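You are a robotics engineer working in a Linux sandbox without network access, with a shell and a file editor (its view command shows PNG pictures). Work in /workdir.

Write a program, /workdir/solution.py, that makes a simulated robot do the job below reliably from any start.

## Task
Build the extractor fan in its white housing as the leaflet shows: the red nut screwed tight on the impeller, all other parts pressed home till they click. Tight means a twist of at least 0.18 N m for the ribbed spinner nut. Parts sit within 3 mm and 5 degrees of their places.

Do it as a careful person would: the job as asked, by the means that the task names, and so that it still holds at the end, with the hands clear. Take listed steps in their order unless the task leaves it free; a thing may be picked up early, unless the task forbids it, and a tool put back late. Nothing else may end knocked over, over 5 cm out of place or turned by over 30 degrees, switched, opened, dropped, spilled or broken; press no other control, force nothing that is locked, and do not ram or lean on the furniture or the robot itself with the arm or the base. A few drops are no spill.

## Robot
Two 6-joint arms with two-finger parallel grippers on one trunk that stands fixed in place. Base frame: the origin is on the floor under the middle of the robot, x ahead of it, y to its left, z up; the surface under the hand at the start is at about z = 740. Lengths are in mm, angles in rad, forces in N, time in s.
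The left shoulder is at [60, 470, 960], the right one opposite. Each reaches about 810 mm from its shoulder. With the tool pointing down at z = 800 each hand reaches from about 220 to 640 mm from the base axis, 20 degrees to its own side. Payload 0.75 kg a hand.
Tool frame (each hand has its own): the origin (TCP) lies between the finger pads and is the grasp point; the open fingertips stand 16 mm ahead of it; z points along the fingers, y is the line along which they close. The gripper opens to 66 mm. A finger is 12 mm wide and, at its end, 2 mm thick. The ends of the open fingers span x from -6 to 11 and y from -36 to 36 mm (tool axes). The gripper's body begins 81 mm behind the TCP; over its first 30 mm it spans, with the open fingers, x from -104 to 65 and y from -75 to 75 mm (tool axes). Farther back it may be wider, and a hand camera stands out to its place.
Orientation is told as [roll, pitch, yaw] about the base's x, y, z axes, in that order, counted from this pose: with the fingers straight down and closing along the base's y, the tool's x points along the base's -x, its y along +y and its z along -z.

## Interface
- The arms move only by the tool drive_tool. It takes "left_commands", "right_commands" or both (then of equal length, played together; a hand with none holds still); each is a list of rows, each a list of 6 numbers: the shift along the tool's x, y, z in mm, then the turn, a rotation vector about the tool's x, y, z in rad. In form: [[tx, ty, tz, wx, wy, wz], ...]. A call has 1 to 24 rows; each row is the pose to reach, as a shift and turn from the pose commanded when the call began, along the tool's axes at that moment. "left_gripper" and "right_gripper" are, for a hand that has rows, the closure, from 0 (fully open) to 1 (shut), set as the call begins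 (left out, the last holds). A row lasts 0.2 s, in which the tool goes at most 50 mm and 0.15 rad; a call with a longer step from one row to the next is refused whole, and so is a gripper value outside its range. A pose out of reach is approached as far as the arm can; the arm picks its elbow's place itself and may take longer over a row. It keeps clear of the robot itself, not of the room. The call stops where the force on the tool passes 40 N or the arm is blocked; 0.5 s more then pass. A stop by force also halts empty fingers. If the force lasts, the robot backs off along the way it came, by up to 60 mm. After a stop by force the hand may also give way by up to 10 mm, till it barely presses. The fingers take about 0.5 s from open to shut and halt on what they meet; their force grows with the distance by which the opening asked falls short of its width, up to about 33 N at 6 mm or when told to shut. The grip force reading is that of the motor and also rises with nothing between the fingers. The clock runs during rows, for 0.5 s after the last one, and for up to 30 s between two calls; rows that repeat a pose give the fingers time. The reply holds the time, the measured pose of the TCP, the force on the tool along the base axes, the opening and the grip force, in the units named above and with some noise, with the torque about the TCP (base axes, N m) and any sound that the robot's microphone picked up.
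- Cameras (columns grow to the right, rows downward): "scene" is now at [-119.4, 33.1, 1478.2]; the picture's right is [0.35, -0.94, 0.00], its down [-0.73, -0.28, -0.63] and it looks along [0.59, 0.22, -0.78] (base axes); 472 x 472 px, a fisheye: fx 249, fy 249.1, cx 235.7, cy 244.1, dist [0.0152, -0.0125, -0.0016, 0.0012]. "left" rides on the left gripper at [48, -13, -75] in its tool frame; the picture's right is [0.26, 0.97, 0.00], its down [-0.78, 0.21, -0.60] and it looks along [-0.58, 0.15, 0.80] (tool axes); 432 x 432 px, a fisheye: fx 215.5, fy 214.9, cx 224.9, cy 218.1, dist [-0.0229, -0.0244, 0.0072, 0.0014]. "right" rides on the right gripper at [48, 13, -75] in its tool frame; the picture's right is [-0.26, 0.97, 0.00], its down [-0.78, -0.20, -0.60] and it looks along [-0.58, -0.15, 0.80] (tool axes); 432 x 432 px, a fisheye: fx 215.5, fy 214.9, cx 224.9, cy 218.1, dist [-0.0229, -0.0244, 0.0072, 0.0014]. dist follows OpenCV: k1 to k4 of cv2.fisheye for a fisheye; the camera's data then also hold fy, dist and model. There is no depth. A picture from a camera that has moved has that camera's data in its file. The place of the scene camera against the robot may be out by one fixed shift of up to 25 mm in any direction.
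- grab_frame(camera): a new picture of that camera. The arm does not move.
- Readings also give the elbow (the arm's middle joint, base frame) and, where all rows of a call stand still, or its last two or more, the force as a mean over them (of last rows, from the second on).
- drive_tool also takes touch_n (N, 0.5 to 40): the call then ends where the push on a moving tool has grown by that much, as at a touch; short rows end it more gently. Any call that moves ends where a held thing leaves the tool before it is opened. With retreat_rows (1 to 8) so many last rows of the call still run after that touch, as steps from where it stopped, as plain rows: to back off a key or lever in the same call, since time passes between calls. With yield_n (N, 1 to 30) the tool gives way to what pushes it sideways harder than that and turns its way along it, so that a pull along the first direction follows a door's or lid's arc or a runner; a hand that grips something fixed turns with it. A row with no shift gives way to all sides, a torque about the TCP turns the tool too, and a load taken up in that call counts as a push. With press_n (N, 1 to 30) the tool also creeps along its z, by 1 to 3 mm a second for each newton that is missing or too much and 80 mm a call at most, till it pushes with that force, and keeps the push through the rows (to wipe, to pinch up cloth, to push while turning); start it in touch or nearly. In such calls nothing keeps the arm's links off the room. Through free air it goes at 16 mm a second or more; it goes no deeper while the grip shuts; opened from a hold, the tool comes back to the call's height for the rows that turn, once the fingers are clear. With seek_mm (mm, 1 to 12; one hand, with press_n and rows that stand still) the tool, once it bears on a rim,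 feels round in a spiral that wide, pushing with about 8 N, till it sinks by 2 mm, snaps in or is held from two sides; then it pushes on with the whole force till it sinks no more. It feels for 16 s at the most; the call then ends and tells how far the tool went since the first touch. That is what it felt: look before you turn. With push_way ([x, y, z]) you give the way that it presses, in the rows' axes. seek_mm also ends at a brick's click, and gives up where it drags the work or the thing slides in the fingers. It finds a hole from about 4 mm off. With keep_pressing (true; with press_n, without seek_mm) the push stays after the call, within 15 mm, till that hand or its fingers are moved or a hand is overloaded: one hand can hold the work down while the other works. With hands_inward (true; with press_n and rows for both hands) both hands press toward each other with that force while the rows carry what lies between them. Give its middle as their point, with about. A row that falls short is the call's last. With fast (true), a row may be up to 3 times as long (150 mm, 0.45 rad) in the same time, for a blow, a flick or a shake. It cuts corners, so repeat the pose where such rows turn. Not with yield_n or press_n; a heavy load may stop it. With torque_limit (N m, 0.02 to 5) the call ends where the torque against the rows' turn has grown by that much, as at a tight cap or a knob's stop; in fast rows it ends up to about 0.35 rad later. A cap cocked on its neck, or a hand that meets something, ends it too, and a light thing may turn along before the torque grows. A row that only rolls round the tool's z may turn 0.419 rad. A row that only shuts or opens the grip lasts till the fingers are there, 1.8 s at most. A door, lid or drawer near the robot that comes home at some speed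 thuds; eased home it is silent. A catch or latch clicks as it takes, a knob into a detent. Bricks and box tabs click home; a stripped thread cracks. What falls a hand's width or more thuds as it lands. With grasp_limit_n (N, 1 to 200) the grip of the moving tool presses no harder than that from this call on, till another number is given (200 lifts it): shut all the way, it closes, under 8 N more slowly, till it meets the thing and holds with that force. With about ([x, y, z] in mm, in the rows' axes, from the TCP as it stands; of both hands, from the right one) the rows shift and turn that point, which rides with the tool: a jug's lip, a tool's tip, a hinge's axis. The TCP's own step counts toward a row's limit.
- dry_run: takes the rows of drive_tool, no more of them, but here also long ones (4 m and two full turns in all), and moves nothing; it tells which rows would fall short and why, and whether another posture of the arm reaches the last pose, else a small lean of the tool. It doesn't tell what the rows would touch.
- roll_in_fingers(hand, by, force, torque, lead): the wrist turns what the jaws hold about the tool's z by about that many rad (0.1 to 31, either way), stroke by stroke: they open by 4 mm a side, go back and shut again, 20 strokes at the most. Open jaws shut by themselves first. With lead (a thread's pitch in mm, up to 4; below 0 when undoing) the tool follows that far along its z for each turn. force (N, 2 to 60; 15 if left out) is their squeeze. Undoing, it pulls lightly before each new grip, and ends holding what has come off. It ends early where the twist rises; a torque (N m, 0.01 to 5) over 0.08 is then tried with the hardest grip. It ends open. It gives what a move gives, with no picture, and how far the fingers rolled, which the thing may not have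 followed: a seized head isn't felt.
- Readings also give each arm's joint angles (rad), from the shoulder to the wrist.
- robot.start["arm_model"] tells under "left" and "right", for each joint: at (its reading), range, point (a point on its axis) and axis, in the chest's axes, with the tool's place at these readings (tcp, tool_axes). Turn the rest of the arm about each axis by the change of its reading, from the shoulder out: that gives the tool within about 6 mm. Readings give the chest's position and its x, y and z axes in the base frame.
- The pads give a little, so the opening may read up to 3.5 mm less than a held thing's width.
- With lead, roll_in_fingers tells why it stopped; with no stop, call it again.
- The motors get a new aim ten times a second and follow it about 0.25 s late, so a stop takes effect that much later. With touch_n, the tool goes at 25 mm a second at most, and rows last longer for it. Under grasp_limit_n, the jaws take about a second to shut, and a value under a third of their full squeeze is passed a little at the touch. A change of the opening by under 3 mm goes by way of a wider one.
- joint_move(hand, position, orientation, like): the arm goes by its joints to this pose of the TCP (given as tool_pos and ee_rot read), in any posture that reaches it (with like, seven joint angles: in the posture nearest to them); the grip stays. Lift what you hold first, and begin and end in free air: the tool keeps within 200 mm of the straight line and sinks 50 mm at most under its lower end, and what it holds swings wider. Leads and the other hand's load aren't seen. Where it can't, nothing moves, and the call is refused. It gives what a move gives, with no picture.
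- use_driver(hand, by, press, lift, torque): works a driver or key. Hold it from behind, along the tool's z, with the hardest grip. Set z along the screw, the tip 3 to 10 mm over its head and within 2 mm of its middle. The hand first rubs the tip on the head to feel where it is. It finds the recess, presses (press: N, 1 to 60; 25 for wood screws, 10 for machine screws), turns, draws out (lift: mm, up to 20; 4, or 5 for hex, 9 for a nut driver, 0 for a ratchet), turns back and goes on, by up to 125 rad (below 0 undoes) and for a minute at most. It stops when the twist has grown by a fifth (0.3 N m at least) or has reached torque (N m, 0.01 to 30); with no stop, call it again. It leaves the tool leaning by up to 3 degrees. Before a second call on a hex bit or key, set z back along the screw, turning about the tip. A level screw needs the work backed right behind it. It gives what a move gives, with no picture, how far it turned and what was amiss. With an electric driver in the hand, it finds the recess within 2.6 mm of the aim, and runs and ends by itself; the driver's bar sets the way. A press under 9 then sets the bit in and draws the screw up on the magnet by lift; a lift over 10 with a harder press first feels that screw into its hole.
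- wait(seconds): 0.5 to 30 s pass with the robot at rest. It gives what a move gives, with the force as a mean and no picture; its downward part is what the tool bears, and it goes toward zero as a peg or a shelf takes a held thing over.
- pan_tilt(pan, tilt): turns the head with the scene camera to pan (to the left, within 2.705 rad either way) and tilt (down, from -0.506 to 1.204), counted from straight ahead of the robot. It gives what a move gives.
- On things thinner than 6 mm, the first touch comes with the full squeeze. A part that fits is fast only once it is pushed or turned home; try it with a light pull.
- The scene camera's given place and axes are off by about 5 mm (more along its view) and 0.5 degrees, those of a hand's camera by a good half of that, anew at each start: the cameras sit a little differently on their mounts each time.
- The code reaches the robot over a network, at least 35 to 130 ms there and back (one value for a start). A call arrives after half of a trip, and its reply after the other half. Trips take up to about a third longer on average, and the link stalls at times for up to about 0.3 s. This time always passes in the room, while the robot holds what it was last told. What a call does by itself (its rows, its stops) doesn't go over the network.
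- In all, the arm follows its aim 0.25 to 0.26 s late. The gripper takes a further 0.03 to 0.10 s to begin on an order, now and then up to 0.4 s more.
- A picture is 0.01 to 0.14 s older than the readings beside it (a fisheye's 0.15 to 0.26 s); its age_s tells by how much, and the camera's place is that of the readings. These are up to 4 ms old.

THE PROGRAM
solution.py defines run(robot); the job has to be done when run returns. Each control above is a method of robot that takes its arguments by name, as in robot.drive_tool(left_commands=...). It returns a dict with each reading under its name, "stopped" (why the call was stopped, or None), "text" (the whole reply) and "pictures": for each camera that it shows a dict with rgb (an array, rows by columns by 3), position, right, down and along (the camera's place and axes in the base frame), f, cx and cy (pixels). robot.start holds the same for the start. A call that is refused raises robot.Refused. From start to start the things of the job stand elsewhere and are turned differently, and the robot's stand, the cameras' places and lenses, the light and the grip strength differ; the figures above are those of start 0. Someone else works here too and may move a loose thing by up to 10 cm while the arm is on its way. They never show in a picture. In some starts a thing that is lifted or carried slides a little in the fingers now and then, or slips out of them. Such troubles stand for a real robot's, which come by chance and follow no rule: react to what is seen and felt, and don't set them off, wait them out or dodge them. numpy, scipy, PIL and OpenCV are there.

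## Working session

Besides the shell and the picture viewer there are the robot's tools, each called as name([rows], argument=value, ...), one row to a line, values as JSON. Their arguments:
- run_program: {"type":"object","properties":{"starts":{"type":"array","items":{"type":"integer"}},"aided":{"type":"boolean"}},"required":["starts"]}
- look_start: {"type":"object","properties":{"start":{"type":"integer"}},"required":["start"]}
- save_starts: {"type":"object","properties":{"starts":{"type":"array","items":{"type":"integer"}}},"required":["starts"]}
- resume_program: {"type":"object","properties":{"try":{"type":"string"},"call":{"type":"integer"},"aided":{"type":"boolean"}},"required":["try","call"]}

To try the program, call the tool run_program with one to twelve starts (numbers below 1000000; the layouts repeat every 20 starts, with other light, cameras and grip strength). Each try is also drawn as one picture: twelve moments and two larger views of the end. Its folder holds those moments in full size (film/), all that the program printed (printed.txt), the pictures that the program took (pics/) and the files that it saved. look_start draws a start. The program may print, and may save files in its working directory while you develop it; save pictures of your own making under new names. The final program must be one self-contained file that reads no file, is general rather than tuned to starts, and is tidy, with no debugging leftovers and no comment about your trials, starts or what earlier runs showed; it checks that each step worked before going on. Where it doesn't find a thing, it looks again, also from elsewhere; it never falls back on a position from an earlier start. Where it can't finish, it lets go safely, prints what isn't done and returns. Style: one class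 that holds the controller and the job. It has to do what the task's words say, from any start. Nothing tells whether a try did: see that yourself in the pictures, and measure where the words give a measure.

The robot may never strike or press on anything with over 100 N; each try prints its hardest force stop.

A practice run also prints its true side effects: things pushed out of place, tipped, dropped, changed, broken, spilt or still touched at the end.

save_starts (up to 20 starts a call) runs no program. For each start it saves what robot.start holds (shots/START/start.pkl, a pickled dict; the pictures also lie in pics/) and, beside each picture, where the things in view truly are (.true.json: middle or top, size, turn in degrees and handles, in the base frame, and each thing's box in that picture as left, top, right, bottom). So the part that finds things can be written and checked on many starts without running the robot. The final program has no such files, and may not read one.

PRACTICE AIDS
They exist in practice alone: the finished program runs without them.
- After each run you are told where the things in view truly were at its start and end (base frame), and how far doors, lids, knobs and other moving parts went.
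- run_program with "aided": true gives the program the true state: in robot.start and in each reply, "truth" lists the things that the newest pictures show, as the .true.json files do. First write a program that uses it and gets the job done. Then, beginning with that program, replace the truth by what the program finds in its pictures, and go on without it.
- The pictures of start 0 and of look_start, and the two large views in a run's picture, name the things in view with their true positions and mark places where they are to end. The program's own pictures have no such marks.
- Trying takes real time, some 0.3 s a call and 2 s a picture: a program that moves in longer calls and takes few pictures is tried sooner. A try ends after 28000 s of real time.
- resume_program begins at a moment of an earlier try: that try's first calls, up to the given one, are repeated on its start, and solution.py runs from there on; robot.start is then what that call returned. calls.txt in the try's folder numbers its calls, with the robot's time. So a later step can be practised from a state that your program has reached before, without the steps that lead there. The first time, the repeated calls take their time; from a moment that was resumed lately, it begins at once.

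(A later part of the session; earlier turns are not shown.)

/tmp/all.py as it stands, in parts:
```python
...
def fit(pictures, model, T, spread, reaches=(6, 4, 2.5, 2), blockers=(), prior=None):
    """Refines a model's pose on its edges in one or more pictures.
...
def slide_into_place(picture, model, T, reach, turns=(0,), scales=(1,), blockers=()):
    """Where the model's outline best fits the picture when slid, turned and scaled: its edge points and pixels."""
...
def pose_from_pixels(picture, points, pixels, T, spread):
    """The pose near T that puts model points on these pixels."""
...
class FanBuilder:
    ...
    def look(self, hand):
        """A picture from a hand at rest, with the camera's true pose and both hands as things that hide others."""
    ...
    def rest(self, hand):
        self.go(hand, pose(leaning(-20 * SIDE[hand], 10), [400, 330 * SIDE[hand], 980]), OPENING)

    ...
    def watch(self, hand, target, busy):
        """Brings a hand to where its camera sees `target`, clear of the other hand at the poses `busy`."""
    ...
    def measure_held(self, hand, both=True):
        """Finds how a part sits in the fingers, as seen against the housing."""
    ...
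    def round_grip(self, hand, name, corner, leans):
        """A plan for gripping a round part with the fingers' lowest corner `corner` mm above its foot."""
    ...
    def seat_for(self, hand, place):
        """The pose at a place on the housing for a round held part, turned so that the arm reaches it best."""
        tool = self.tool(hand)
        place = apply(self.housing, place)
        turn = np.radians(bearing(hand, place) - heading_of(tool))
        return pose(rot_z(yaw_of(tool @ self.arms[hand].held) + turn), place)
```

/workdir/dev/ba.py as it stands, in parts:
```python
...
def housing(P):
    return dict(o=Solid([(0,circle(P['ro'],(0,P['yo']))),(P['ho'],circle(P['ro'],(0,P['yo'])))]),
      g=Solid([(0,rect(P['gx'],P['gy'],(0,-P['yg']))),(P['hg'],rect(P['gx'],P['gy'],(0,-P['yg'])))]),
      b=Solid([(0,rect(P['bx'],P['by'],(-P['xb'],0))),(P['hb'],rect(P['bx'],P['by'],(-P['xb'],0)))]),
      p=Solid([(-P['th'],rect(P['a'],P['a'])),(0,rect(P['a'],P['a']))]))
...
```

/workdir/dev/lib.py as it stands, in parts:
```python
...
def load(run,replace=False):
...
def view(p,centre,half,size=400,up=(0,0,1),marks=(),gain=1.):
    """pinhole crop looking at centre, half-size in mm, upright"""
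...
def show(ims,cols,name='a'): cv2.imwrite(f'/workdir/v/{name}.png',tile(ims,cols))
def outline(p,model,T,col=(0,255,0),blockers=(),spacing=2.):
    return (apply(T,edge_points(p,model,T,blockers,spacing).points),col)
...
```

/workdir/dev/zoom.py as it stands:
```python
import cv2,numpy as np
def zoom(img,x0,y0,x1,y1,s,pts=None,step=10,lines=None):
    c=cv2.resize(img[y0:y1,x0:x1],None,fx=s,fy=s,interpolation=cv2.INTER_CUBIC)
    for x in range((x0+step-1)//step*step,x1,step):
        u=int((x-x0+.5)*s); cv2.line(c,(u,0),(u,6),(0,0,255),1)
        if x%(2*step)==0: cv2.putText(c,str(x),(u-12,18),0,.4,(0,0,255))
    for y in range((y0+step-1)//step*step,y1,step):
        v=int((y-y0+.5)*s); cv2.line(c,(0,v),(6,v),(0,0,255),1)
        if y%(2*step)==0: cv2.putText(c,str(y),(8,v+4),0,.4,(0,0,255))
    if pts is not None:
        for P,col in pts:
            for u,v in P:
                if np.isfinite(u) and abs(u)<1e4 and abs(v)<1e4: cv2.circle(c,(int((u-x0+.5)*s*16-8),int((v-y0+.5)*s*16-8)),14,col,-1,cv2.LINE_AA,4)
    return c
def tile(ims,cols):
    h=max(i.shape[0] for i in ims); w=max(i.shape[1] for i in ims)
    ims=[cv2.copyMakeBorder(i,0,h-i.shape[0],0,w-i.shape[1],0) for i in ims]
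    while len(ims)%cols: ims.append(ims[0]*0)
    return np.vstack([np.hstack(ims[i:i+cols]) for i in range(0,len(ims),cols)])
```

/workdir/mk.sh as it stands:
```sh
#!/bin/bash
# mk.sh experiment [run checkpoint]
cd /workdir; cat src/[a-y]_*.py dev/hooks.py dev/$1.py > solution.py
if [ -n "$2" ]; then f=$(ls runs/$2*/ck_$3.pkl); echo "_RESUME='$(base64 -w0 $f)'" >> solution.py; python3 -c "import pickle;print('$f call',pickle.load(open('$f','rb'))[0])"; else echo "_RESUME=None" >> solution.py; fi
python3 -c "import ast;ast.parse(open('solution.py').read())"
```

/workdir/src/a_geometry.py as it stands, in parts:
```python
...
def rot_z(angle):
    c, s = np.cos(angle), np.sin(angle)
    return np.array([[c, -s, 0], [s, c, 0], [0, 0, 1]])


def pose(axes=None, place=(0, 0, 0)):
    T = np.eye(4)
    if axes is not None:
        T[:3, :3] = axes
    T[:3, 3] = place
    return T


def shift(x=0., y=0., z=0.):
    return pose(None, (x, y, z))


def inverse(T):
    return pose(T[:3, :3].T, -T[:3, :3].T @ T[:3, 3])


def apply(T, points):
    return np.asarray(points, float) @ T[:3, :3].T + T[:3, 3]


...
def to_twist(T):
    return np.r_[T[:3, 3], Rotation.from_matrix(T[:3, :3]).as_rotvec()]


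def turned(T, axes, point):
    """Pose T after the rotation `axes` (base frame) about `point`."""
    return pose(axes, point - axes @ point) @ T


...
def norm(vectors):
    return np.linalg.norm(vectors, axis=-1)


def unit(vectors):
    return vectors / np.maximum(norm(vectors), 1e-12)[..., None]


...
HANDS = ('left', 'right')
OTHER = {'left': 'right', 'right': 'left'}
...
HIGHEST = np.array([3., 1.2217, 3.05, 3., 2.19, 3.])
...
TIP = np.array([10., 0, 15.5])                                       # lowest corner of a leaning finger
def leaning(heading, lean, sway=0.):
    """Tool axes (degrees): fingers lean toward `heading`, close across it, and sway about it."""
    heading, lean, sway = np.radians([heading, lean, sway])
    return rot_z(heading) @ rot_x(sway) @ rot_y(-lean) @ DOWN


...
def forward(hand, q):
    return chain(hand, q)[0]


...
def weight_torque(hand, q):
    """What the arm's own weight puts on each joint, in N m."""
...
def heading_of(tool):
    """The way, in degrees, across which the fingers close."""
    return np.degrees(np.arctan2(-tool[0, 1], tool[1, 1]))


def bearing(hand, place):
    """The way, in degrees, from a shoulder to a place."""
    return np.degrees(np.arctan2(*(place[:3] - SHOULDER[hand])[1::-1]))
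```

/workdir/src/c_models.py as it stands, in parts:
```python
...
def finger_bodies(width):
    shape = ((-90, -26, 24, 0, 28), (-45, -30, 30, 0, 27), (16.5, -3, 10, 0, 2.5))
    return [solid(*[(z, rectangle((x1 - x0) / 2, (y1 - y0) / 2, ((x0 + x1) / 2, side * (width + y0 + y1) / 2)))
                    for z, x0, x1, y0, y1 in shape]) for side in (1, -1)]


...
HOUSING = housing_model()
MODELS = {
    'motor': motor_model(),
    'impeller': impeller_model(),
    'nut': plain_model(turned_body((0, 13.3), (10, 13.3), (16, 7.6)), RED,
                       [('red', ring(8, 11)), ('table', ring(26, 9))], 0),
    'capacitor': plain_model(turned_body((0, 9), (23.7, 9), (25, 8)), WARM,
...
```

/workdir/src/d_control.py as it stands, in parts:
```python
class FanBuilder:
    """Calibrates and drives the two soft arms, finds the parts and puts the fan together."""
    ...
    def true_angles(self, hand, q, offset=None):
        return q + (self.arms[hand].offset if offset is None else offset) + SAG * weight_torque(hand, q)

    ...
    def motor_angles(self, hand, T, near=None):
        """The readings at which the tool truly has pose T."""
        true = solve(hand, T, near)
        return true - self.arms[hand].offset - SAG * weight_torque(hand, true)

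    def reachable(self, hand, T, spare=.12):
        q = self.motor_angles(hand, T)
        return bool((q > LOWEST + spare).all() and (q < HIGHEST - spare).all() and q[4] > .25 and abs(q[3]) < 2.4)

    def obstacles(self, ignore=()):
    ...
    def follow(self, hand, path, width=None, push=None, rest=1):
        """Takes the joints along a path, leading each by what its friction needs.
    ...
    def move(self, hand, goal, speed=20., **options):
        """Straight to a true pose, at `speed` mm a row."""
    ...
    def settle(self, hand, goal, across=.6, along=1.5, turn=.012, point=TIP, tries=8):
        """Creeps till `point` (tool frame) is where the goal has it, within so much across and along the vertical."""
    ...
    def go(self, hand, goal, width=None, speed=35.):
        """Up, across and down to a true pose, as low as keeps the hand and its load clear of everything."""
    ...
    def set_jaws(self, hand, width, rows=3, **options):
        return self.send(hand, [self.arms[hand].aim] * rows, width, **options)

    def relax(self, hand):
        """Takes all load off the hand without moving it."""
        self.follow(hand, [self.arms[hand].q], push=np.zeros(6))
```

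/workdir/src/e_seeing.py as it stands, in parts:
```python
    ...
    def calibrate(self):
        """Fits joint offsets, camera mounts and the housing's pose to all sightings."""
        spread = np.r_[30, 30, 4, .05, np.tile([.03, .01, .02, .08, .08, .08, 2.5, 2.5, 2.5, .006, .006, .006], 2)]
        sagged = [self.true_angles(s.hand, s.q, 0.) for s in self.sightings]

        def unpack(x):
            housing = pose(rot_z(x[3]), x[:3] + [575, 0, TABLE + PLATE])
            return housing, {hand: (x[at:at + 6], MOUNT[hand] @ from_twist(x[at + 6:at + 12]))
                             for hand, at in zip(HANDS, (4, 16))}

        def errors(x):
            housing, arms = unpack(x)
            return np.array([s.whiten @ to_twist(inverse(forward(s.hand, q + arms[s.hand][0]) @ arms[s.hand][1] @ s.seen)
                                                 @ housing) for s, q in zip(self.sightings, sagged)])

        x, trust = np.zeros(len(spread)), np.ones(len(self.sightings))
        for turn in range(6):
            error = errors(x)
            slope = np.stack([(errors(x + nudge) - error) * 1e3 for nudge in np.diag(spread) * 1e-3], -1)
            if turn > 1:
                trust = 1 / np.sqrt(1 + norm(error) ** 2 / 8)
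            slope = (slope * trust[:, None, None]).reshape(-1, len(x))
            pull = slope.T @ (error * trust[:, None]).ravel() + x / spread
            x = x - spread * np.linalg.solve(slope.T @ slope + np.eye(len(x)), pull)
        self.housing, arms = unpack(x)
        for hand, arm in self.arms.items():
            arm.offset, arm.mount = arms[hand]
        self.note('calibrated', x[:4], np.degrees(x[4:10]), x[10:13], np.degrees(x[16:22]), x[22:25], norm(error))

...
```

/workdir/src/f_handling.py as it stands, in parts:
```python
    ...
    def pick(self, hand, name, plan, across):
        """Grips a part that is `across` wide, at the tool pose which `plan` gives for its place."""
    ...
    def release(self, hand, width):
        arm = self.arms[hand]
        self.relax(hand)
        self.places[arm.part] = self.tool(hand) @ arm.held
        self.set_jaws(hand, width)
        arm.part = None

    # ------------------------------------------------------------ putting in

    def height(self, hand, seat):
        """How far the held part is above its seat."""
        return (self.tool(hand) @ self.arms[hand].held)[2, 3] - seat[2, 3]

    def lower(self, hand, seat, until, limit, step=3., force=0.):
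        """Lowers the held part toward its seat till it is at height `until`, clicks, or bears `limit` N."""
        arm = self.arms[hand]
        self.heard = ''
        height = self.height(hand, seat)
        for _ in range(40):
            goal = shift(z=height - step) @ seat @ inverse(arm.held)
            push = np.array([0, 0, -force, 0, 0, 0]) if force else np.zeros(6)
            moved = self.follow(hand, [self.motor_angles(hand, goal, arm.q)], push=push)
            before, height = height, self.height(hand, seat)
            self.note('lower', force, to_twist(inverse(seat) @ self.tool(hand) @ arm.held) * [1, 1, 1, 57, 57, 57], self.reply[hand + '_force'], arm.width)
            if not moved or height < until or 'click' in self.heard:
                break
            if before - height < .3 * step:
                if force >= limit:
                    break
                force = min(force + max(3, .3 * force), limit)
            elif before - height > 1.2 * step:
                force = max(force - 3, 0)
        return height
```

```bash
cd /workdir && cat > dev/t9.py <<'E'
from lib import *
FanBuilder.note=lambda s,*a: None
P,d=load(f'012'); b=d['b']
for i in range(18):
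    p=P[i]; p.tool=forward(p.hand,b.true_angles(p.hand,p.q)); p.pose=p.tool@b.arms[p.hand].mount; T=b.housing
    p.blockers=[(x,p.tool,1.5) for x in finger_bodies(66)]
    e,px=slide_into_place(p,HOUSING,T,20); T=pose_from_pixels(p,e.points,px,T,np.array([3,3,3,.006,.006,.006]))
    f=fit([p],HOUSING,T,np.array([30,30,30,.2,.2,.2]),(7,5,3,2,2))
    tool=b.housing@inverse(f.pose)@p.tool
    told=to_twist(inverse(p.told)@p.pose)
    print(i,'%.2f'%f.share,p.q,'world',(tool-p.tool)[:3,3],'rot',to_twist(inverse(p.tool)@tool)[3:]*57,weight_torque(p.hand,p.q)[1:])
E
python3 dev/t9.py
```

```text
0 0.72 [-0.84  0.41  1.5   0.07  0.87 -0.17] world [ 0.08 -0.26  0.78] rot [ 0.02  0.25 -0.09] [ 8.22  4.1  -0.05  0.37  0.  ]
1 0.74 [-1.03  1.06  0.39  0.33  1.64 -0.93] world [0.14 1.21 0.83] rot [0.22 0.13 0.27] [10.89  4.04 -0.34  0.11  0.02]
2 0.79 [-0.8   0.71  1.18  0.1   0.79 -0.2 ] world [0.03 0.01 0.02] rot [-0.02 -0.47  0.03] [ 9.87  4.21 -0.06  0.44  0.  ]
3 0.81 [-0.54  0.88  0.82 -0.33  1.29  0.73] world [-0.03 -0.04 -0.15] rot [-0.06 -0.06  0.04] [10.49  4.14  0.3   0.19 -0.02]
4 0.84 [-0.58  1.04  0.47 -0.4   1.56  0.  ] world [0.39 1.4  1.73] rot [-0.14  0.62  0.02] [10.93  4.12  0.29  0.16 -0.05]
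5 0.79 [-0.94  0.91  0.82  0.44  1.01 -0.97] world [ 0.5  -0.32 -0.31] rot [-0.01  0.11  0.03] [10.72  4.27 -0.34  0.31 -0.  ]
6 0.80 [-0.92  0.58  1.52  0.76  0.52 -0.62] world [ 0.41  0.36 -0.69] rot [ 0.23 -0.06 -0.13] [ 8.98  3.94 -0.22  0.29  0.04]
7 0.73 [-0.8   0.87  0.85  0.21  1.12  0.33] world [ 0.2  -0.13  1.25] rot [ 0.51 -0.01  0.17] [10.56  4.24 -0.09  0.32  0.04]
8 0.79 [-0.8   1.09  0.41  0.07  1.44 -0.26] world [-0.56 -0.05  0.05] rot [-0.2  -0.05  0.04] [11.13  4.22 -0.08  0.27  0.  ]
9 0.75 [ 0.83  0.4   1.54 -0.06  0.85  0.16] world [ 0.78 -0.75  0.8 ] rot [-0.1   0.37 -0.11] [ 8.09  4.06  0.05  0.37 -0.  ]
10 0.77 [ 1.03  1.04  0.42 -0.31  1.61  0.93] world [-0.71 -1.98 -0.83] rot [-0.31 -0.45 -0.33] [10.87  4.05  0.32  0.12 -0.02]
11 0.81 [ 0.79  0.7   1.19 -0.05  0.77  0.16] world [0.01 0.14 0.42] rot [-0.11 -0.18  0.02] [9.83 4.22 0.04 0.46 0.  ]
12 0.84 [ 0.53  0.84  0.88  0.38  1.26 -0.79] world [-1.53 -0.25  1.22] rot [ 1.05 -0.09  0.17] [10.34  4.13 -0.33  0.18  0.02]
13 0.82 [ 0.57  1.09  0.35  0.44  1.62 -0.03] world [-2.52 -2.68  1.77] rot [0.6  0.42 0.17] [11.02  4.1  -0.32  0.17  0.05]
14 0.78 [ 0.93  0.89  0.88 -0.41  0.97  0.94] world [ 0.87  0.19 -0.53] rot [-0.19 -0.21 -0.04] [10.62  4.26  0.32  0.32  0.01]
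15 0.63 [ 0.91  0.57  1.54 -0.72  0.5   0.57] world [ 0.33 -1.05 -1.12] rot [-0.55 -0.2  -0.11] [ 8.9   3.92  0.2   0.32 -0.04]
16 0.77 [ 0.79  0.86  0.87 -0.17  1.11 -0.37] world [-0.39  0.4   0.66] rot [ 0.22  0.29 -0.23] [10.49  4.24  0.06  0.33 -0.03]
17 0.75 [ 0.79  1.15  0.28 -0.03  1.51  0.2 ] world [-3.14 -2.97 -0.23] rot [-0.2   0.07  0.09] [11.21  4.19  0.05  0.27  0.  ]
```

```bash
cd /workdir && cat > dev/t9.py <<'E'
from lib import *
P,d=load(f'012'); b=d['b']
R=d['replies']
for i in (43,44,55,56,52,53): r=R[i][2]; print(i+1,R[i][0],r['time'],r['right_tool_pos'],r['right_ee_rot'],r['right_joint angles'],r['right_elbow'])
for i in (12,13,16,17): print(i,to_twist(inverse(forward('right',P[i].q))@P[i].told),P[i].q)
for S in b.sightings[9:]:
    p=[p for p in P if abs(p.q-S.q).max()<1e-9][0]
    print(p.index,to_twist(inverse(forward(S.hand,b.true_angles(S.hand,S.q))@b.arms[S.hand].mount@S.seen)@b.housing)*[1,1,1,57,57,57])
ims=[]
for i in (13,17,8):
    p=P[i]; p.tool=forward(p.hand,b.true_angles(p.hand,p.q)); p.pose=p.tool@b.arms[p.hand].mount
    ims.append(view(p,b.housing[:3,3],130,500,marks=[outline(p,HOUSING,b.housing)]))
show(ims,3)
E
python3 dev/t9.py
```

```text
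Traceback (most recent call last):
  File "/workdir/dev/t9.py", line 4, in <module>
    for i in (43,44,55,56,52,53): r=R[i][2]; print(i+1,R[i][0],r['time'],r['right_tool_pos'],r['right_ee_rot'],r['right_joint angles'],r['right_elbow'])
                                                               ~^^^^^^^^
KeyError: 'time'
```

View /workdir/v/a.png

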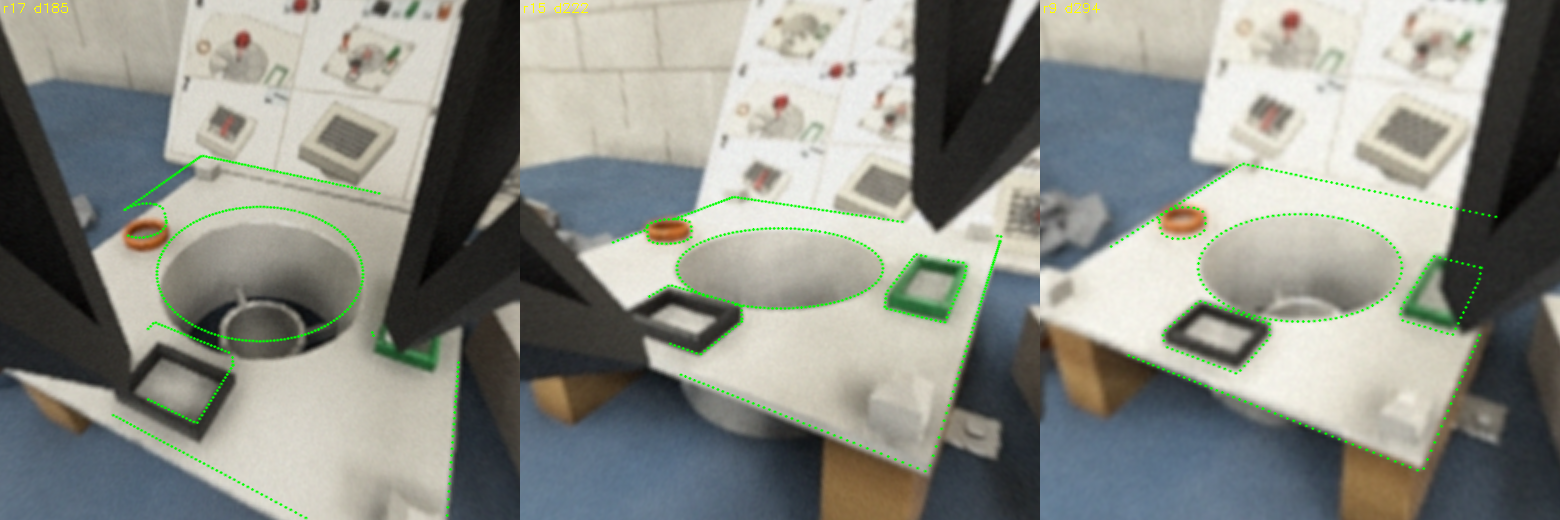

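```bash
cd /workdir && sed -i 's/for i in (43,44,55,56,52,53)/for i in (43,44,55,56)/' dev/t9.py && python3 - <<'E'
s=open('/workdir/dev/t9.py').read()
s=s.replace("for i in (43,44,55,56): r=R[i][2]; print(","for i in (43,44,45,46,55,56,57,58):\n  r=R[i][2]\n  if 'time' in r: print(")
open('/workdir/dev/t9.py','w').write(s)
E
python3 dev/t9.py
```

```text
45 drive_tool 69.4 [521.7, -71.9, 898.3] [0.438, -0.086, 0.62] [0.571, 1.1, 0.0, 0.353, 0.443, 1.621, -0.03] [307.9, -311.0, 1043.0]
46 wait 70.5 [522.3, -71.1, 901.3] [0.438, -0.094, 0.619] [0.571, 1.1, 0.0, 0.342, 0.443, 1.623, -0.03] [307.9, -311.0, 1043.0]
57 drive_tool 86.0 [513.0, -25.0, 873.1] [0.011, -0.201, 0.581] [0.785, 1.157, 0.0, 0.269, -0.031, 1.517, 0.201] [270.9, -259.0, 1026.0]
58 wait 87.0 [513.7, -24.5, 875.5] [0.01, -0.208, 0.581] [0.785, 1.157, 0.0, 0.262, -0.031, 1.517, 0.201] [270.9, -259.0, 1026.0]
12 [ 47.37  11.83 -75.66  -0.45  -0.58   1.76] [ 0.53  0.84  0.88  0.38  1.26 -0.79]
13 [ 47.24  12.71 -75.72  -0.45  -0.58   1.76] [ 0.57  1.09  0.35  0.44  1.62 -0.03]
16 [ 47.39  11.63 -75.24  -0.45  -0.58   1.76] [ 0.79  0.86  0.87 -0.17  1.11 -0.37]
17 [ 47.03  12.25 -75.32  -0.45  -0.58   1.76] [ 0.79  1.15  0.28 -0.03  1.51  0.2 ]
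9 [-0.09 -0.76 -0.41 -0.15  0.31  0.14]
10 [ 0.01 -0.29  0.15  0.27 -0.39  0.45]
11 [ 0.06  0.41  0.47  0.06  0.1  -0.03]
12 [ 0.7  -0.88  1.39 -0.18 -0.81 -0.46]
13 [-2.46 -3.98  0.78 -0.73 -0.01  0.  ]
14 [ 1.09  0.57 -0.3   0.18 -0.18  0.13]
15 [-0.46  0.12 -1.17  0.35  0.25  0.45]
16 [-0.36  0.06  0.34 -0.36 -0.12  0.11]
17 [-3.29 -2.87 -0.41  0.11  0.18 -0.07]
```

```bash
cd /workdir && cat > dev/t9.py <<'E'
from lib import *
P,d=load(f'012'); b=d['b']
R=d['replies']
for i in range(1,len(R)):
  if R[i][0]=='wait' and R[i-1][0]=='drive_tool':
    h='left' if 'left_commands' in R[i-1][1] else 'right'; a,c=R[i-1][2],R[i][2]
    print(i,h,len(R[i-1][1][h+'_commands']),c[h+'_joint angles'][3],np.array(c[h+'_tool_pos'])-a[h+'_tool_pos'],(np.array(c[h+'_joint angles'])-a[h+'_joint angles'])[[0,1,3,4,5,6]]*1e3)
E
python3 dev/t9.py
```

```text
5 left 10 1.501 [ 0.2 -0.3  0.2] [ 0.  0. -2.  0.  0.  0.]
8 left 12 0.389 [ 0.  -0.1  0.2] [ 0.  0. -2.  0.  0.  0.]
11 left 9 1.178 [-0.1  0.2  0.1] [ 0. -1.  2.  0.  0.  0.]
14 left 10 0.82 [0.1 0.  0.1] [0. 0. 0. 0. 2. 0.]
17 left 8 0.464 [ 0.  -0.2  0.1] [ 0.  0. -2.  0.  0.  0.]
20 left 11 0.822 [0.  0.  0.2] [ 0. -1.  0.  0.  0.  0.]
23 left 8 1.522 [0.  0.2 0.1] [ 0. -2.  2.  0. -1.  0.]
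26 left 10 0.85 [0.1 0.  0.1] [ 0.  0. -2.  0.  0.  0.]
29 left 8 0.414 [ 0.1 -0.1  0.2] [ 0.  0. -1.  0.  0.  0.]
33 right 10 1.545 [0.2 0.3 0.3] [ 0.  0. -1.  0.  0.  0.]
36 right 12 0.405 [0.  0.2 0.2] [0. 0. 0. 0. 0. 0.]
39 right 9 1.19 [-0.2 -0.4 -0.2] [ 0. -2.  5.  0. -2.  0.]
42 right 10 0.88 [0.2 0.  0.2] [ 0.  0. -1.  1.  0.  0.]
45 right 9 0.342 [0.6 0.8 3. ] [  0.   0. -11.   0.   2.   0.]
48 right 11 0.88 [-0.1 -0.1  0. ] [0. 0. 2. 0. 0. 0.]
51 right 8 1.543 [-0.1 -0.3  0. ] [ 0.  0.  2. -1.  0.  0.]
54 right 10 0.871 [0.2 0.1 0.1] [ 0.  0. -2.  0.  0.  0.]
57 right 8 0.262 [0.7 0.5 2.4] [ 0.  0. -7.  0.  0.  0.]
61 right 6 1.527 [ 0.   0.9 -0.3] [ 1.  5. -5.  2.  6.  2.]
64 right 6 1.548 [-0.1 -0.2 -0.4] [0. 0. 0. 0. 0. 0.]
67 right 8 1.41 [0.1 0.2 0.2] [ 0.  0. -2.  0.  0.  0.]
71 left 6 1.524 [ 0.1 -0.3  0.2] [ 0.  0. -1.  0.  2.  0.]
74 left 6 1.545 [-0.1  0.1 -0.4] [0. 0. 0. 0. 0. 0.]
77 left 8 1.398 [ 0.  -0.1  0.1] [ 2.  0. -2.  0.  0. -2.]
81 left 15 1.988 [-0.2  0.3 -0.5] [0. 0. 2. 0. 0. 0.]
84 left 4 2.021 [-0.2  0.2 -0.3] [0. 0. 2. 0. 0. 0.]
87 left 3 2.026 [-0.2  0.2 -0.4] [0. 0. 0. 0. 0. 0.]
92 left 3 2.012 [ 0.1 -0.1  0. ] [ 0.  0. -2. -2.  0.  2.]
97 right 14 1.379 [0.2 0.3 0.3] [ 0.  0. -2.  0.  0.  0.]
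106 left 2 0.97 [ 0.3 -0.3  1. ] [ 0. -1. -2.  0.  0.  0.]
115 left 2 0.956 [ 0.  -0.1  0.4] [0. 0. 0. 0. 0. 0.]
126 left 2 0.963 [0. 0. 0.] [ 0. -2.  1. -2. -2.  0.]
135 left 2 0.969 [-0.3  0.4 -0.8] [-2.  0.  2.  0.  0.  2.]
142 left 5 0.927 [ 0.4 -0.2  0.8] [ 0. -2. -2.  0.  0.  0.]
```

```bash
cd /workdir && python3 - <<'E'
s=open('src/e_seeing.py').read()
s=s.replace("np.tile([.03, .01, .02, .08, .08, .08, 2.5, 2.5, 2.5, .006, .006, .006], 2)","np.tile([.03, .02, .04, .08, .08, .08, 2, 2, 2, .006, .006, .006], 2)")
s=s.replace("norm(error) ** 2 / 8","norm(error) ** 2 / 25")
open('src/e_seeing.py','w').write(s)
s=open('src/d_control.py').read()
s=s.replace("(q < HIGHEST - spare).all() and q[4] > .25 and abs(q[3]) < 2.4)","(q < HIGHEST - spare).all()\n                    and q[2] > .45 and q[4] > .25 and abs(q[3]) < 2.4)")
s=s.replace("spare=.12","spare=.09")
open('src/d_control.py','w').write(s)
E
cat > dev/t9.py <<'E'
from lib import *
FanBuilder.note=lambda s,*a: print(*a[1:]) if a[0]=='calibrated' else None
for r in ('012','011_start2','011_start8','011_start9','011_start17'):
  P,d=load(r); b=d['b']; b.calibrate()
E
python3 dev/t9.py
```

```text
[-0.11 -0.72  1.58  0.  ] [ 0.73 -0.44 -0.38 -2.12  2.3   4.77] [ 1.35 -0.75 -0.46] [-0.18 -0.1  -0.42 -0.03  2.49 -1.98] [-0.09 -1.64  3.06] [ 0.97  2.29  4.44  0.73  6.54  2.87  3.39  4.37  2.24  3.93  2.81  3.27  6.37 14.56  5.65  6.4   3.01 17.06]
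[5.16 3.15 0.59 0.01] [ 1.45 -0.29 -0.1  -2.55  1.73 -1.77] [ 1.18 -1.03 -0.11] [-0.62 -0.64  0.28  2.44 -0.76  1.95] [-3.73 -0.16  0.03] [5.11 1.24 1.77 3.02 4.58 5.4  3.61 2.97 2.71 2.96 7.11 5.46 3.22 3.78 2.66 2.74 3.16 2.56]
[ 7.37 -1.08  2.89 -0.  ] [-0.41 -0.5  -0.12  0.83 -1.29 -5.3 ] [ 0.3  -2.52 -2.91] [ 0.45 -0.62  0.16 -1.41 -1.02 -2.61] [2.72 0.63 0.86] [1.51 1.47 2.92 4.52 1.94 1.83 1.09 1.82 2.72 1.38 3.47 2.53 3.3  2.17 2.29]
[7.16 6.07 3.39 0.01] [ 0.5  -0.6  -0.04  0.28  1.01  1.78] [ 0.25 -1.59 -5.26] [ 1.47 -0.58  0.11 -2.36 -2.43 -0.42] [-1.53 -2.1   4.24] [2.68 2.23 4.78 3.54 6.35 4.13 2.39 2.89 1.28 3.55 1.68 3.1  6.13 6.61 2.99 4.33 2.45]
[6.95 6.32 0.53 0.02] [-0.22 -0.23 -0.1   2.38  0.75 -0.93] [ 2.81 -1.26 -4.98] [ 1.09 -0.57  0.52 -1.61 -2.96 -0.14] [-0.72  0.43 -7.85] [ 3.26  1.88  2.02  0.98  3.72  3.93  2.62  3.   28.26  2.51  2.7   2.32  3.34  5.53  3.19  2.15  1.68  2.19]
```

```bash
cd /workdir && cat > dev/vh.py <<'E'
# vh.py run half cols idx... : crops around held/placed part; idx may be i:name
from lib import *
P,d=load(sys.argv[1]); b=d['b']; half=float(sys.argv[2]); cols=int(sys.argv[3]); ims=[]
for a in sys.argv[4:]:
    i,*n=a.split(':'); p=P[int(i)]
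    if n: name=n[0]; T=next((q.places[name] for q in P[int(i)+1:]+[b] if name in q.places),None) if len(n)<2 else p.places[name]
    else:
        h=[h for h in HANDS if p.held[h][0]][0]; name=p.held[h][0]
        later=[q for q in P[int(i)+1:] if q.held[h][0]==name and abs(q.held[h][1]-p.held[h][1]).max()>0]
        T=p.tools[h]@(later[0].held[h][1] if later else b.arms[h].held if b.arms[h].part==name else p.held[h][1])
    m=MODELS[name]; c=apply(T,[0,0,m.hull.corners[:,2].max()/2])
    ims.append(view(p,c,half,1500//max(cols,3),marks=[outline(p,m,T,spacing=4),outline(p,HOUSING,b.housing,(255,0,255),spacing=4)]))
show(ims,cols)
E
grep picture runs/012_start0/log.txt | tail -14 | tr '\n' ';'; python3 dev/vh.py 012 60 4 24:motor 26:motor 27 28 29 30 35:motor 36:motor
```

```text
119.0 c79 picture 23 left;130.0 c83 picture 24 left;132.8 c86 picture 25 left;135.2 c89 picture 26 left;152.7 c99 picture 27 left;153.9 c101 picture 28 right;160.8 c108 picture 29 left;162.0 c110 picture 30 right;179.5 c128 picture 31 left;180.7 c130 picture 32 right;186.9 c137 picture 33 left;188.1 c139 picture 34 right;193.4 c144 picture 35 left;194.6 c146 picture 36 right;
```

View /workdir/v/a.png

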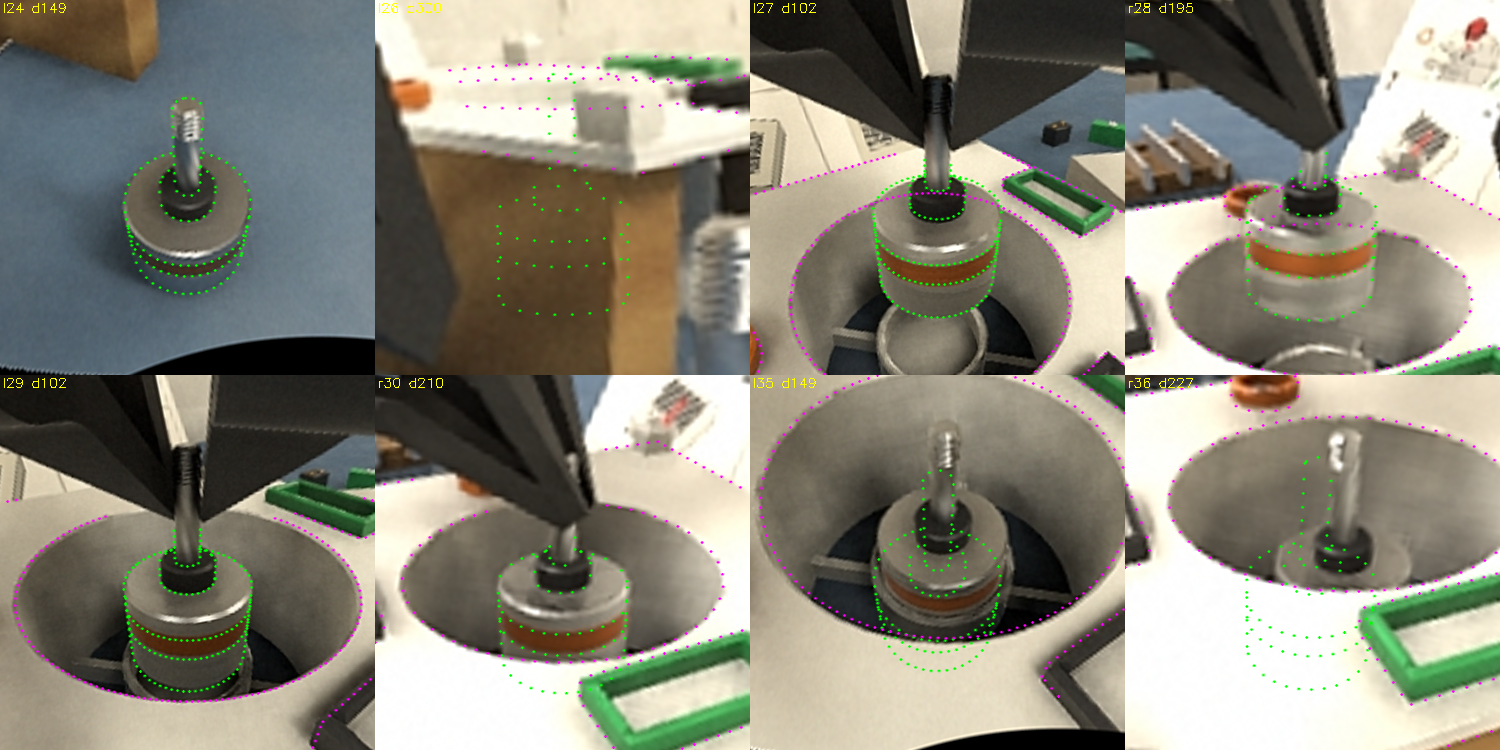

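```bash
cd /workdir && python3 - <<'E'
import cv2,numpy as np
im=cv2.imread('runs/006_start0/pics/207_left.png')[::-1,::-1]
a=cv2.resize(im[20:190,120:330],None,fx=5,fy=5,interpolation=cv2.INTER_CUBIC)
cv2.imwrite('v/a.png',a)
E
```

```text
(no output)
```

View /workdir/v/a.png

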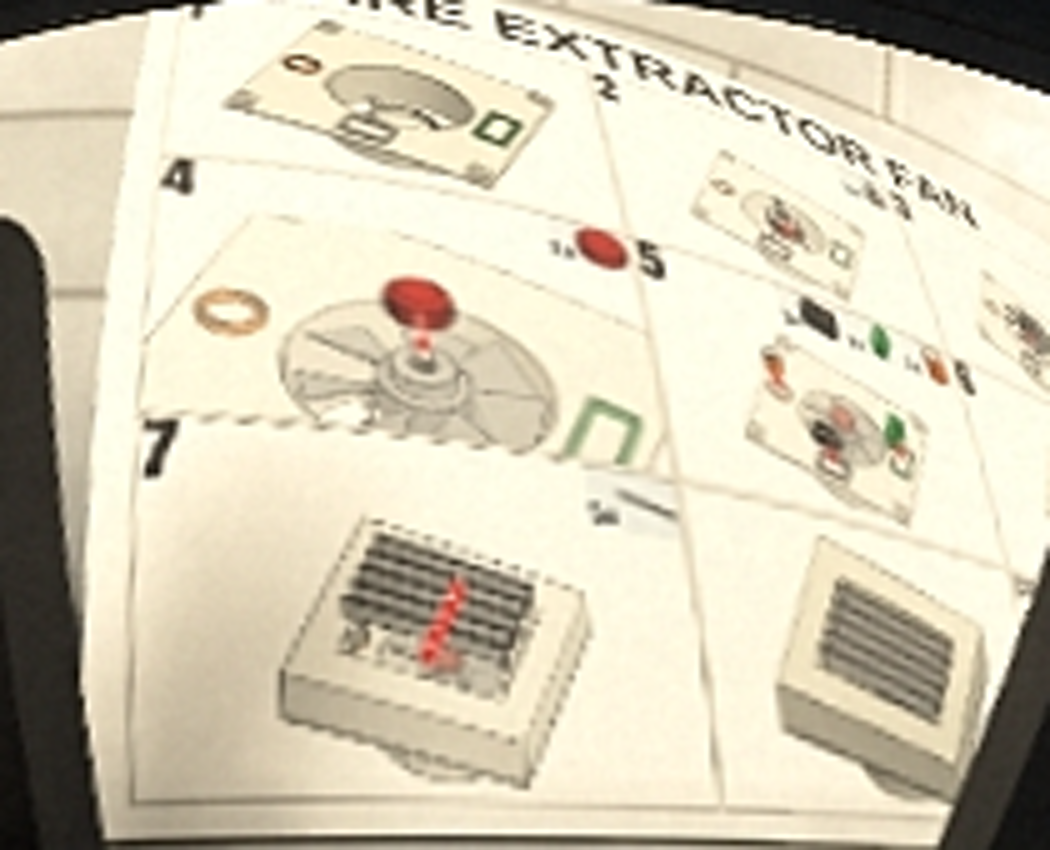

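```bash
cd /workdir && python3 - <<'E'
s=open('src/f_handling.py').read()
i=s.index("    # ------------------------------------------------------------ putting in")
s=s[:i]+'''    # ------------------------------------------------------------ putting in

    def offset(self, hand, seat):
        """How far the held part is shifted and turned from its seat."""
        return to_twist(inverse(seat) @ self.tool(hand) @ self.arms[hand].held)

    def step_to(self, hand, part, force=None):
        """One short move that takes the held part to a pose, bearing down with `force` if that is given."""
        arm = self.arms[hand]
        push = None if force is None else np.array([0, 0, -force, 0, 0, 0])
        return self.follow(hand, [self.motor_angles(hand, part @ inverse(arm.held), arm.q)], push=push)

    def approach(self, hand, seat, height, within=.7):
        """Brings the held part down, or up, to `height` above its seat, and lines it up there."""
        arm = self.arms[hand]
        if self.offset(hand, seat)[2] > height + 9:
            self.move(hand, shift(z=height + 6) @ seat @ inverse(arm.held), speed=10)
        self.step_to(hand, shift(z=height + .4 * max(self.offset(hand, seat)[2] - height, 0)) @ seat)
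        return self.settle(hand, shift(z=height) @ seat @ inverse(arm.held), within, point=arm.held[:3, 3])

    def lower(self, hand, seat, until, limit, force=0., step=3.):
        """Lowers the held part toward its seat till it is at height `until`, snaps in, or bears `limit` N."""
        height = self.offset(hand, seat)[2]
        for _ in range(40):
            moved = self.step_to(hand, shift(z=height - step) @ seat, force)
            before, height = height, self.offset(hand, seat)[2]
            self.note('lower', force, self.offset(hand, seat) * [1, 1, 1, 57, 57, 57], self.reply[hand + '_force'], self.arms[hand].width)
            if not moved or height < until or self.snapped():
                break
            if before - height < .3 * step:
                if force >= limit:
                    break
                force = min(force + 2.5, limit)
            elif before - height > .8 * step:
                force = max(force - 2.5, 0)
        return height

    def snapped(self):
        return 'snap' in self.heard or 'click' in self.heard

    def present(self, hand, seat, height):
        """Holds the part over its seat, where both cameras measure it."""
        arm = self.arms[hand]
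        hover = shift(z=height) @ seat @ inverse(arm.held)
        self.go(hand, hover, speed=25)
        self.watch(OTHER[hand], apply(seat, [0, 0, height]), [hover, seat @ inverse(arm.held)])
        self.settle(hand, hover, across=2, along=3, turn=.03, tries=3)
        return self.measure_held(hand)

    def insert(self, hand, seat, rim, limit=14.):
        """Feels the held part past the rim, which is `rim` above its seat, and pushes it on till it snaps in."""
        self.heard = ''
        for aside in ((0, 0), (0, 0), (1.5, 0), (-1.5, 0), (0, 1.5), (0, -1.5)):
            self.approach(hand, seat @ shift(*aside), rim + 3)
            if self.lower(hand, seat @ shift(*aside), rim - 4, 5.) < rim - 4 or self.snapped():
                if not self.snapped():
                    self.lower(hand, seat, -6, limit)
                break
        return self.snapped()

'''
open('src/f_handling.py','w').write(s)
E
cat > dev/e7.py <<'E'
def experiment(b):
    b.places['motor']=b.housing@shift(z=-55)
    h='left'; arm=b.arms[h]
    b.rest('right')
    if not b.pick(h,'impeller',b.round_grip(h,'impeller',18,(42,)),27.2): return
    b.note('checkpoint','picked')
    seat=b.seat_for(h,(0,0,-18))
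    b.present(h,seat,50)
    b.note('checkpoint','over')
    ok=b.insert(h,seat,35)
    b.look(h); b.look('right')
    b.release(h,50); b.places['impeller']=seat
    b.move(h,shift(z=60)@b.tool(h)); b.look(h); b.look('right')
    b.rest(h)
    b.note('checkpoint','impeller')
    h='right'; arm=b.arms[h]
    if not b.pick(h,'nut',b.round_grip(h,'nut',2.5,(48,)),26.6): return
    seat=b.seat_for(h,(0,0,8))
    b.present(h,seat,25)
    b.note('checkpoint','nutover')
    b.approach(h,seat,12)
    b.lower(h,seat,-3,5)
    b.look(h); b.look('left')
    b.note('checkpoint','nuton')
E
./mk.sh e7 012 motor
```

```text
runs/012_start0/ck_motor.pkl call 147
```

resume_program(try="012_start0", call=147, aided=true)

```text
start 0: the program ran to its end; ended at 380 s after 147 calls; force stops 0; side effects: wf nut is still touched; picture: runs/013_start0/film.png
truly, at the start (base frame, mm): fan impeller middle [629.0, 205.0, 753.0], turned -88.0 degrees; fan motor middle [433.0, 157.0, 776.0], turned -91.0 degrees; ribbed spinner nut middle [580.0, -434.0, 748.0], turned -77.0 degrees; capacitor middle [575.0, -363.0, 752.0], turned -86.0 degrees; timer module middle [680.0, -317.0, 752.0], turned -70.0 degrees; switch module middle [716.0, -268.0, 752.0], turned -90.0 degrees; fan cover middle [512.0, -214.0, 761.0], turned -115.0 degrees; grille slat middle [502.0, 326.0, 760.0], turned -85.0 degrees; grille slat middle [530.0, 329.0, 760.0], turned -85.0 degrees; grille slat middle [558.0, 331.0, 760.0], turned -85.0 degrees; grille slat middle [586.0, 333.0, 760.0], turned -85.0 degrees; grille slat middle [614.0, 336.0, 760.0], turned -85.0 degrees
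truly, at the end (base frame, mm): fan impeller middle [579.0, 1.0, 801.0], turned -66.0 degrees; fan motor middle [580.0, 0.0, 786.0], turned -63.0 degrees; ribbed spinner nut middle [580.0, 0.0, 829.0], turned -10.0 degrees; fan cover middle [512.0, -214.0, 761.0], turned -115.0 degrees; grille slat middle [502.0, 326.0, 760.0], turned -85.0 degrees; grille slat middle [530.0, 329.0, 760.0], turned -85.0 degrees; grille slat middle [558.0, 331.0, 760.0], turned -85.0 degrees; grille slat middle [586.0, 333.0, 760.0], turned -85.0 degrees; grille slat middle [614.0, 336.0, 760.0], turned -85.0 degrees; leaflet middle [835.0, 65.0, 873.0], turned -82.0 degrees; slat stand middle [558.0, 331.0, 748.0], turned -85.0 degrees
```

```bash
cd /workdir && cat > lg.sh <<'E'
#!/bin/bash
grep -v -E "housing (left|right)|picture|calibrated| go |align|watch${2:+|$2}" /workdir/runs/$1*/log.txt | cut -d' ' -f2- | tr -s ' ' | cut -c1-190
E
chmod +x lg.sh; ./lg.sh 013; tail -2 runs/013*/calls.txt; grep picture runs/013_start0/log.txt | cut -d' ' -f2,4,5| tr '\n' ';'
```

```text
 truth capacitor 575 -363 752 y-86 t0; fan cover 512 -214 761 y-115 t0; fan impeller 629 205 753 y-88 t0; fan motor 580 0 786 y-63 t0; grille slat 502 326 760 y-85 t0; grille slat 530 329 76
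c151 spot impeller 0.94 0.24 81 T[615.4 199.3 739.3 0. 0. 28.6]
c160 spot impeller 0.90 0.73 172 T[624.3 202.5 740.2 -0. -0. 32.9]
c163 spot impeller 0.92 0.23 78 T[614.8 199.9 739.8 0. -0. 40.7]
c172 spot impeller 0.93 0.74 174 T[624.4 203. 740.2 -0. -0. 33.6]
c175 spot impeller 0.94 0.20 73 T[615.4 200.1 739.2 0. 0. 27.4]
c184 spot impeller 0.94 0.72 169 T[624.4 202.8 740.2 -0. -0. 33.3]
c187 spot impeller 0.91 0.22 76 T[613.3 203.1 739.8 0. -0. 38. ]
c196 spot impeller 0.92 0.72 170 T[624.1 202.4 740.1 -0. -0. 32.6]
c199 spot impeller 0.88 0.32 115 T[620.5 202.4 739.1 0. 0. 29.1]
c202 near impeller 0.70 554 T[623.1 203.9 741. 0. 0. 32.9]
c205 near impeller 0.60 725 T[623. 204.1 741.4 0. -0. 32.9]
c206 settled left 1 [-0.12 0.09 0.97 -0.21 -0.26 -0. ]
c208 gripped impeller 24.40
c209 checkpoint picked
c213 settled left 0 [-0.68 0.14 2.74 -0.04 -0.24 0.11]
 truth fan impeller 581 0 848 y-79 t0
 truth fan impeller 582 1 847 y-79 t0
c217 held impeller 0.52 285 [-1.3 -1.21 0.98 -0.43 -0.24 1.17] T[ 1.1 -0.9 29.4 -0.2 -0.2 43.3]
c218 checkpoint over
c221 settled left 2 [ 0.5 0.11 -0.23 -0.02 -0.32 0.19]
c222 lower 0.00 [-1.54 1.4 33.48 0.38 0.06 -0.11] [-0.9, 2.2, 3.5] 24.40
c223 lower 0 [-0.45 -0.5 32.55 -0.29 -0.09 -0.09] [0.0, -0.8, 4.3] 24.40
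c224 lower 0 [-0.56 -0.35 32.25 -0.18 -0.07 -0.1 ] [-1.7, 1.2, 2.4] 24.40
c225 lower 2.50 [-0.64 0.72 28.65 0.27 0.11 0.19] [-6.2, 5.1, 2.0] 24.40
c226 lower 0.00 [-0.49 0.81 26.84 0.1 0.08 0.21] [3.9, -3.1, 5.0] 24.40
c227 lower 0.00 [-0.11 0.17 24.42 -0.12 -0.04 0.14] [-13.5, 12.0, 2.6] 24.40
c228 lower 0 [-0.05 0.4 22.61 0.01 -0.11 0.16] [-11.5, 9.2, 2.6] 24.40
c229 lower 0 [-0.09 0.33 21.02 0.12 -0.05 0.18] [-12.9, 9.8, 2.6] 24.40
c230 lower 0 [-0.2 0.22 18.72 -0. -0.07 0.07] [1.6, -2.0, 3.8] 24.40
c231 lower 0 [ 0.09 0.17 17.41 0.01 -0.15 0.04] [-11.0, 8.6, 1.7] 24.40
c232 lower 0 [ 0.08 -0.12 17. -0.1 -0.17 0.05] [-12.8, 10.5, 3.6] 24.40
c233 lower 2.50 [-0.08 0.36 14.32 0.12 -0.13 -0.07] [2.7, -4.4, 2.7] 24.40
c234 lower 0.00 [-0.19 0.4 12.61 -0.1 -0.17 -0.05] [2.9, -4.3, 3.5] 24.40
c235 lower 0.00 [-0.29 0.6 12.23 -0. -0.15 -0.24] [-6.1, 4.5, 2.2] 24.40
c236 lower 2.50 [-0.46 0.88 8.95 0.12 0.24 0.11] [-8.5, 6.4, 3.2] 24.40
c237 lower 0.00 [-0.93 0.18 6.94 0.09 0.03 -0.22] [-13.2, 11.0, 2.7] 24.40
c238 lower 0.00 [-0.29 0.6 4.42 0.14 0.15 0.21] [0.0, 0.6, 2.3] 24.40
c239 lower 0 [-0.18 0.29 2.9 0.1 0.05 0.18] [-11.9, 11.1, 1.6] 24.40
c240 lower 0 [ 0.15 0.2 0.89 0.06 -0.08 0.08] [4.0, -5.7, 6.3] 24.40
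c241 lower 0 [ 0.09 0.13 0.79 0.06 -0.08 0.08] [-2.5, 2.5, 7.4] 24.40
c242 lower 2.50 [ 0.06 -0.31 0.67 -0.16 -0.12 0.15] [-2.4, 0.7, 9.4] 24.40
c243 lower 5.00 [ 0.05 -0.19 0.66 -0.09 -0.2 0.17] [-8.3, 6.5, 9.3] 24.40
c244 lower 7.50 [-0.13 -0.02 0.71 -0.03 0.12 0.11] [-2.8, 2.7, 9.7] 24.40
c245 lower 10.00 [-0.11 0.13 0.62 0.08 0.14 0.1 ] [7.1, -6.9, 14.9] 24.40
c246 lower 12.50 [-0.62 2.63 0.41 0.29 -0.12 -0.13] [22.7, -20.1, 15.2] 24.00
c247 lower 14.00 [-0.82 3.34 0.34 0.81 -0.16 -0.34] [-2.5, 2.5, 15.3] 23.60
 truth fan impeller 579 2 801 y-71 t0
 truth fan impeller 579 1 801 y-66 t0
c260 checkpoint impeller
c264 spot nut 1.00 0.89 42 T[ 573.5 -435.3 739.9 0. 0. 0. ]
c267 near nut 0.67 70 T[ 573.5 -435.2 740.1 0. 0. -0. ]
c270 near nut 0.67 111 T[ 573. -434.9 740.7 0. 0. -0. ]
c271 settled right 1 [-0.13 -0.21 -0.33 -0.09 -0.14 0.23]
c273 gripped nut 24.40
c277 settled right 0 [ 1.26 -1.32 1.52 0.09 -0.19 -0.12]
 truth ribbed spinner nut 579 1 845 y-8 t0
 truth ribbed spinner nut 579 2 845 y-8 t0
c281 held nut 0.51 27 [-0.06 -0.23 0.75 1.2 0.23 -0. ] T[-1. 1.4 32.3 1. 1.2 68.7]
c282 checkpoint nutover
c285 settled right 1 [ 0.49 0. 0.19 -0.06 -0.22 -0.17]
c286 lower 0.00 [ 0.34 -0.02 8.82 0.05 -0.02 -0.34] [0.2, -0.5, 6.0] 24.00
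c287 lower 0 [ 0.48 -0.19 8.62 -0. -0.12 -0.27] [-4.9, -4.0, 8.5] 24.00
 c288 !! heard: pop
c288 lower 2.50 [ 0.66 -0.16 8.6 0.03 -0.32 0.1 ] [0.1, 1.5, 9.6] 24.00
c289 lower 5.00 [ 0.21 0.38 8.51 0.17 0.12 -0.01] [-4.8, -5.7, 10.2] 24.00
 truth ribbed spinner nut 580 0 829 y-10 t0
c294 checkpoint nuton
293 378.4 s grab_frame
294 379.5 s wait
c151 0 left;c154 1 left;c157 2 left;c160 3 left;c163 4 left;c166 5 left;c169 6 left;c172 7 left;c175 8 left;c178 9 left;c181 10 left;c184 11 left;c187 12 left;c190 13 left;c193 14 left;c196 15 left;c199 16 left;c202 17 left;c205 18 left;c215 19 left;c217 20 right;c249 21 left;c251 22 right;c256 23 left;c258 24 right;c264 25 right;c267 26 right;c270 27 right;c279 28 right;c281 29 left;c291 30 right;c293 31 left;
```

```bash
cd /workdir && cat >> src/g_job.py <<'E'
    def nut_grip(self, hand, axis, turn):
        """The tool pose around the nut on the shaft, `turn` degrees off the arm's own direction."""
        axes = leaning(bearing(hand, axis) + turn, 50)
        return pose(axes, axis + 3 * unit(axes[:, 2] * [1, 1, 0]) - axes @ TIP)

    def swing(self, hand, axis, degrees, rise=0., **options):
        """Turns the hand about a vertical line."""
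        start, q, path = self.tool(hand), self.arms[hand].q, []
        for part in np.linspace(0, 1, int(abs(degrees) / 5) + 2)[1:]:
            q = self.motor_angles(hand, shift(z=rise * part) @ turned(start, rot_z(np.radians(degrees * part)), axis), q)
            path.append(q)
        self.follow(hand, path, **options)
        return path[-1] - self.arms[hand].q

E
cat > dev/e7.py <<'E'
def experiment(b):
    h='right'; arm=b.arms[h]
    axis=(b.tool(h)@arm.held)[:3,3]; axis[2]=b.housing[2,3]+8+3.5
    b.rest('left')
    first=True
    for k in range(26):
        if not first:
            b.relax(h); b.set_jaws(h,38,2)
            b.swing(h,axis,30-(heading_of(b.tool(h))-bearing(h,axis)),rise=b.nut_grip(h,axis,30)[2,3]-b.tool(h)[2,3])
            b.settle(h,b.nut_grip(h,axis,30),1.,1.,.03)
            b.set_jaws(h,0,3)
        now=heading_of(b.tool(h))-bearing(h,axis); w=arm.width; t0=apply(b.tool(h),TIP)
        lag=b.swing(h,axis,-30-now,push=np.array([0,0,-3.*(k<6),0,0,0]))
        b.note('stroke',k,w,arm.width,lag*1e3,apply(b.tool(h),TIP)-axis,b.reply['right_moment'])
        first=False
        if k%2==0: b.look(h)
        if k in (8,14,20): b.note('checkpoint','s%d'%k)
E
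./mk.sh e7 013 nuton
```

```text
runs/013_start0/ck_nuton.pkl call 294
```

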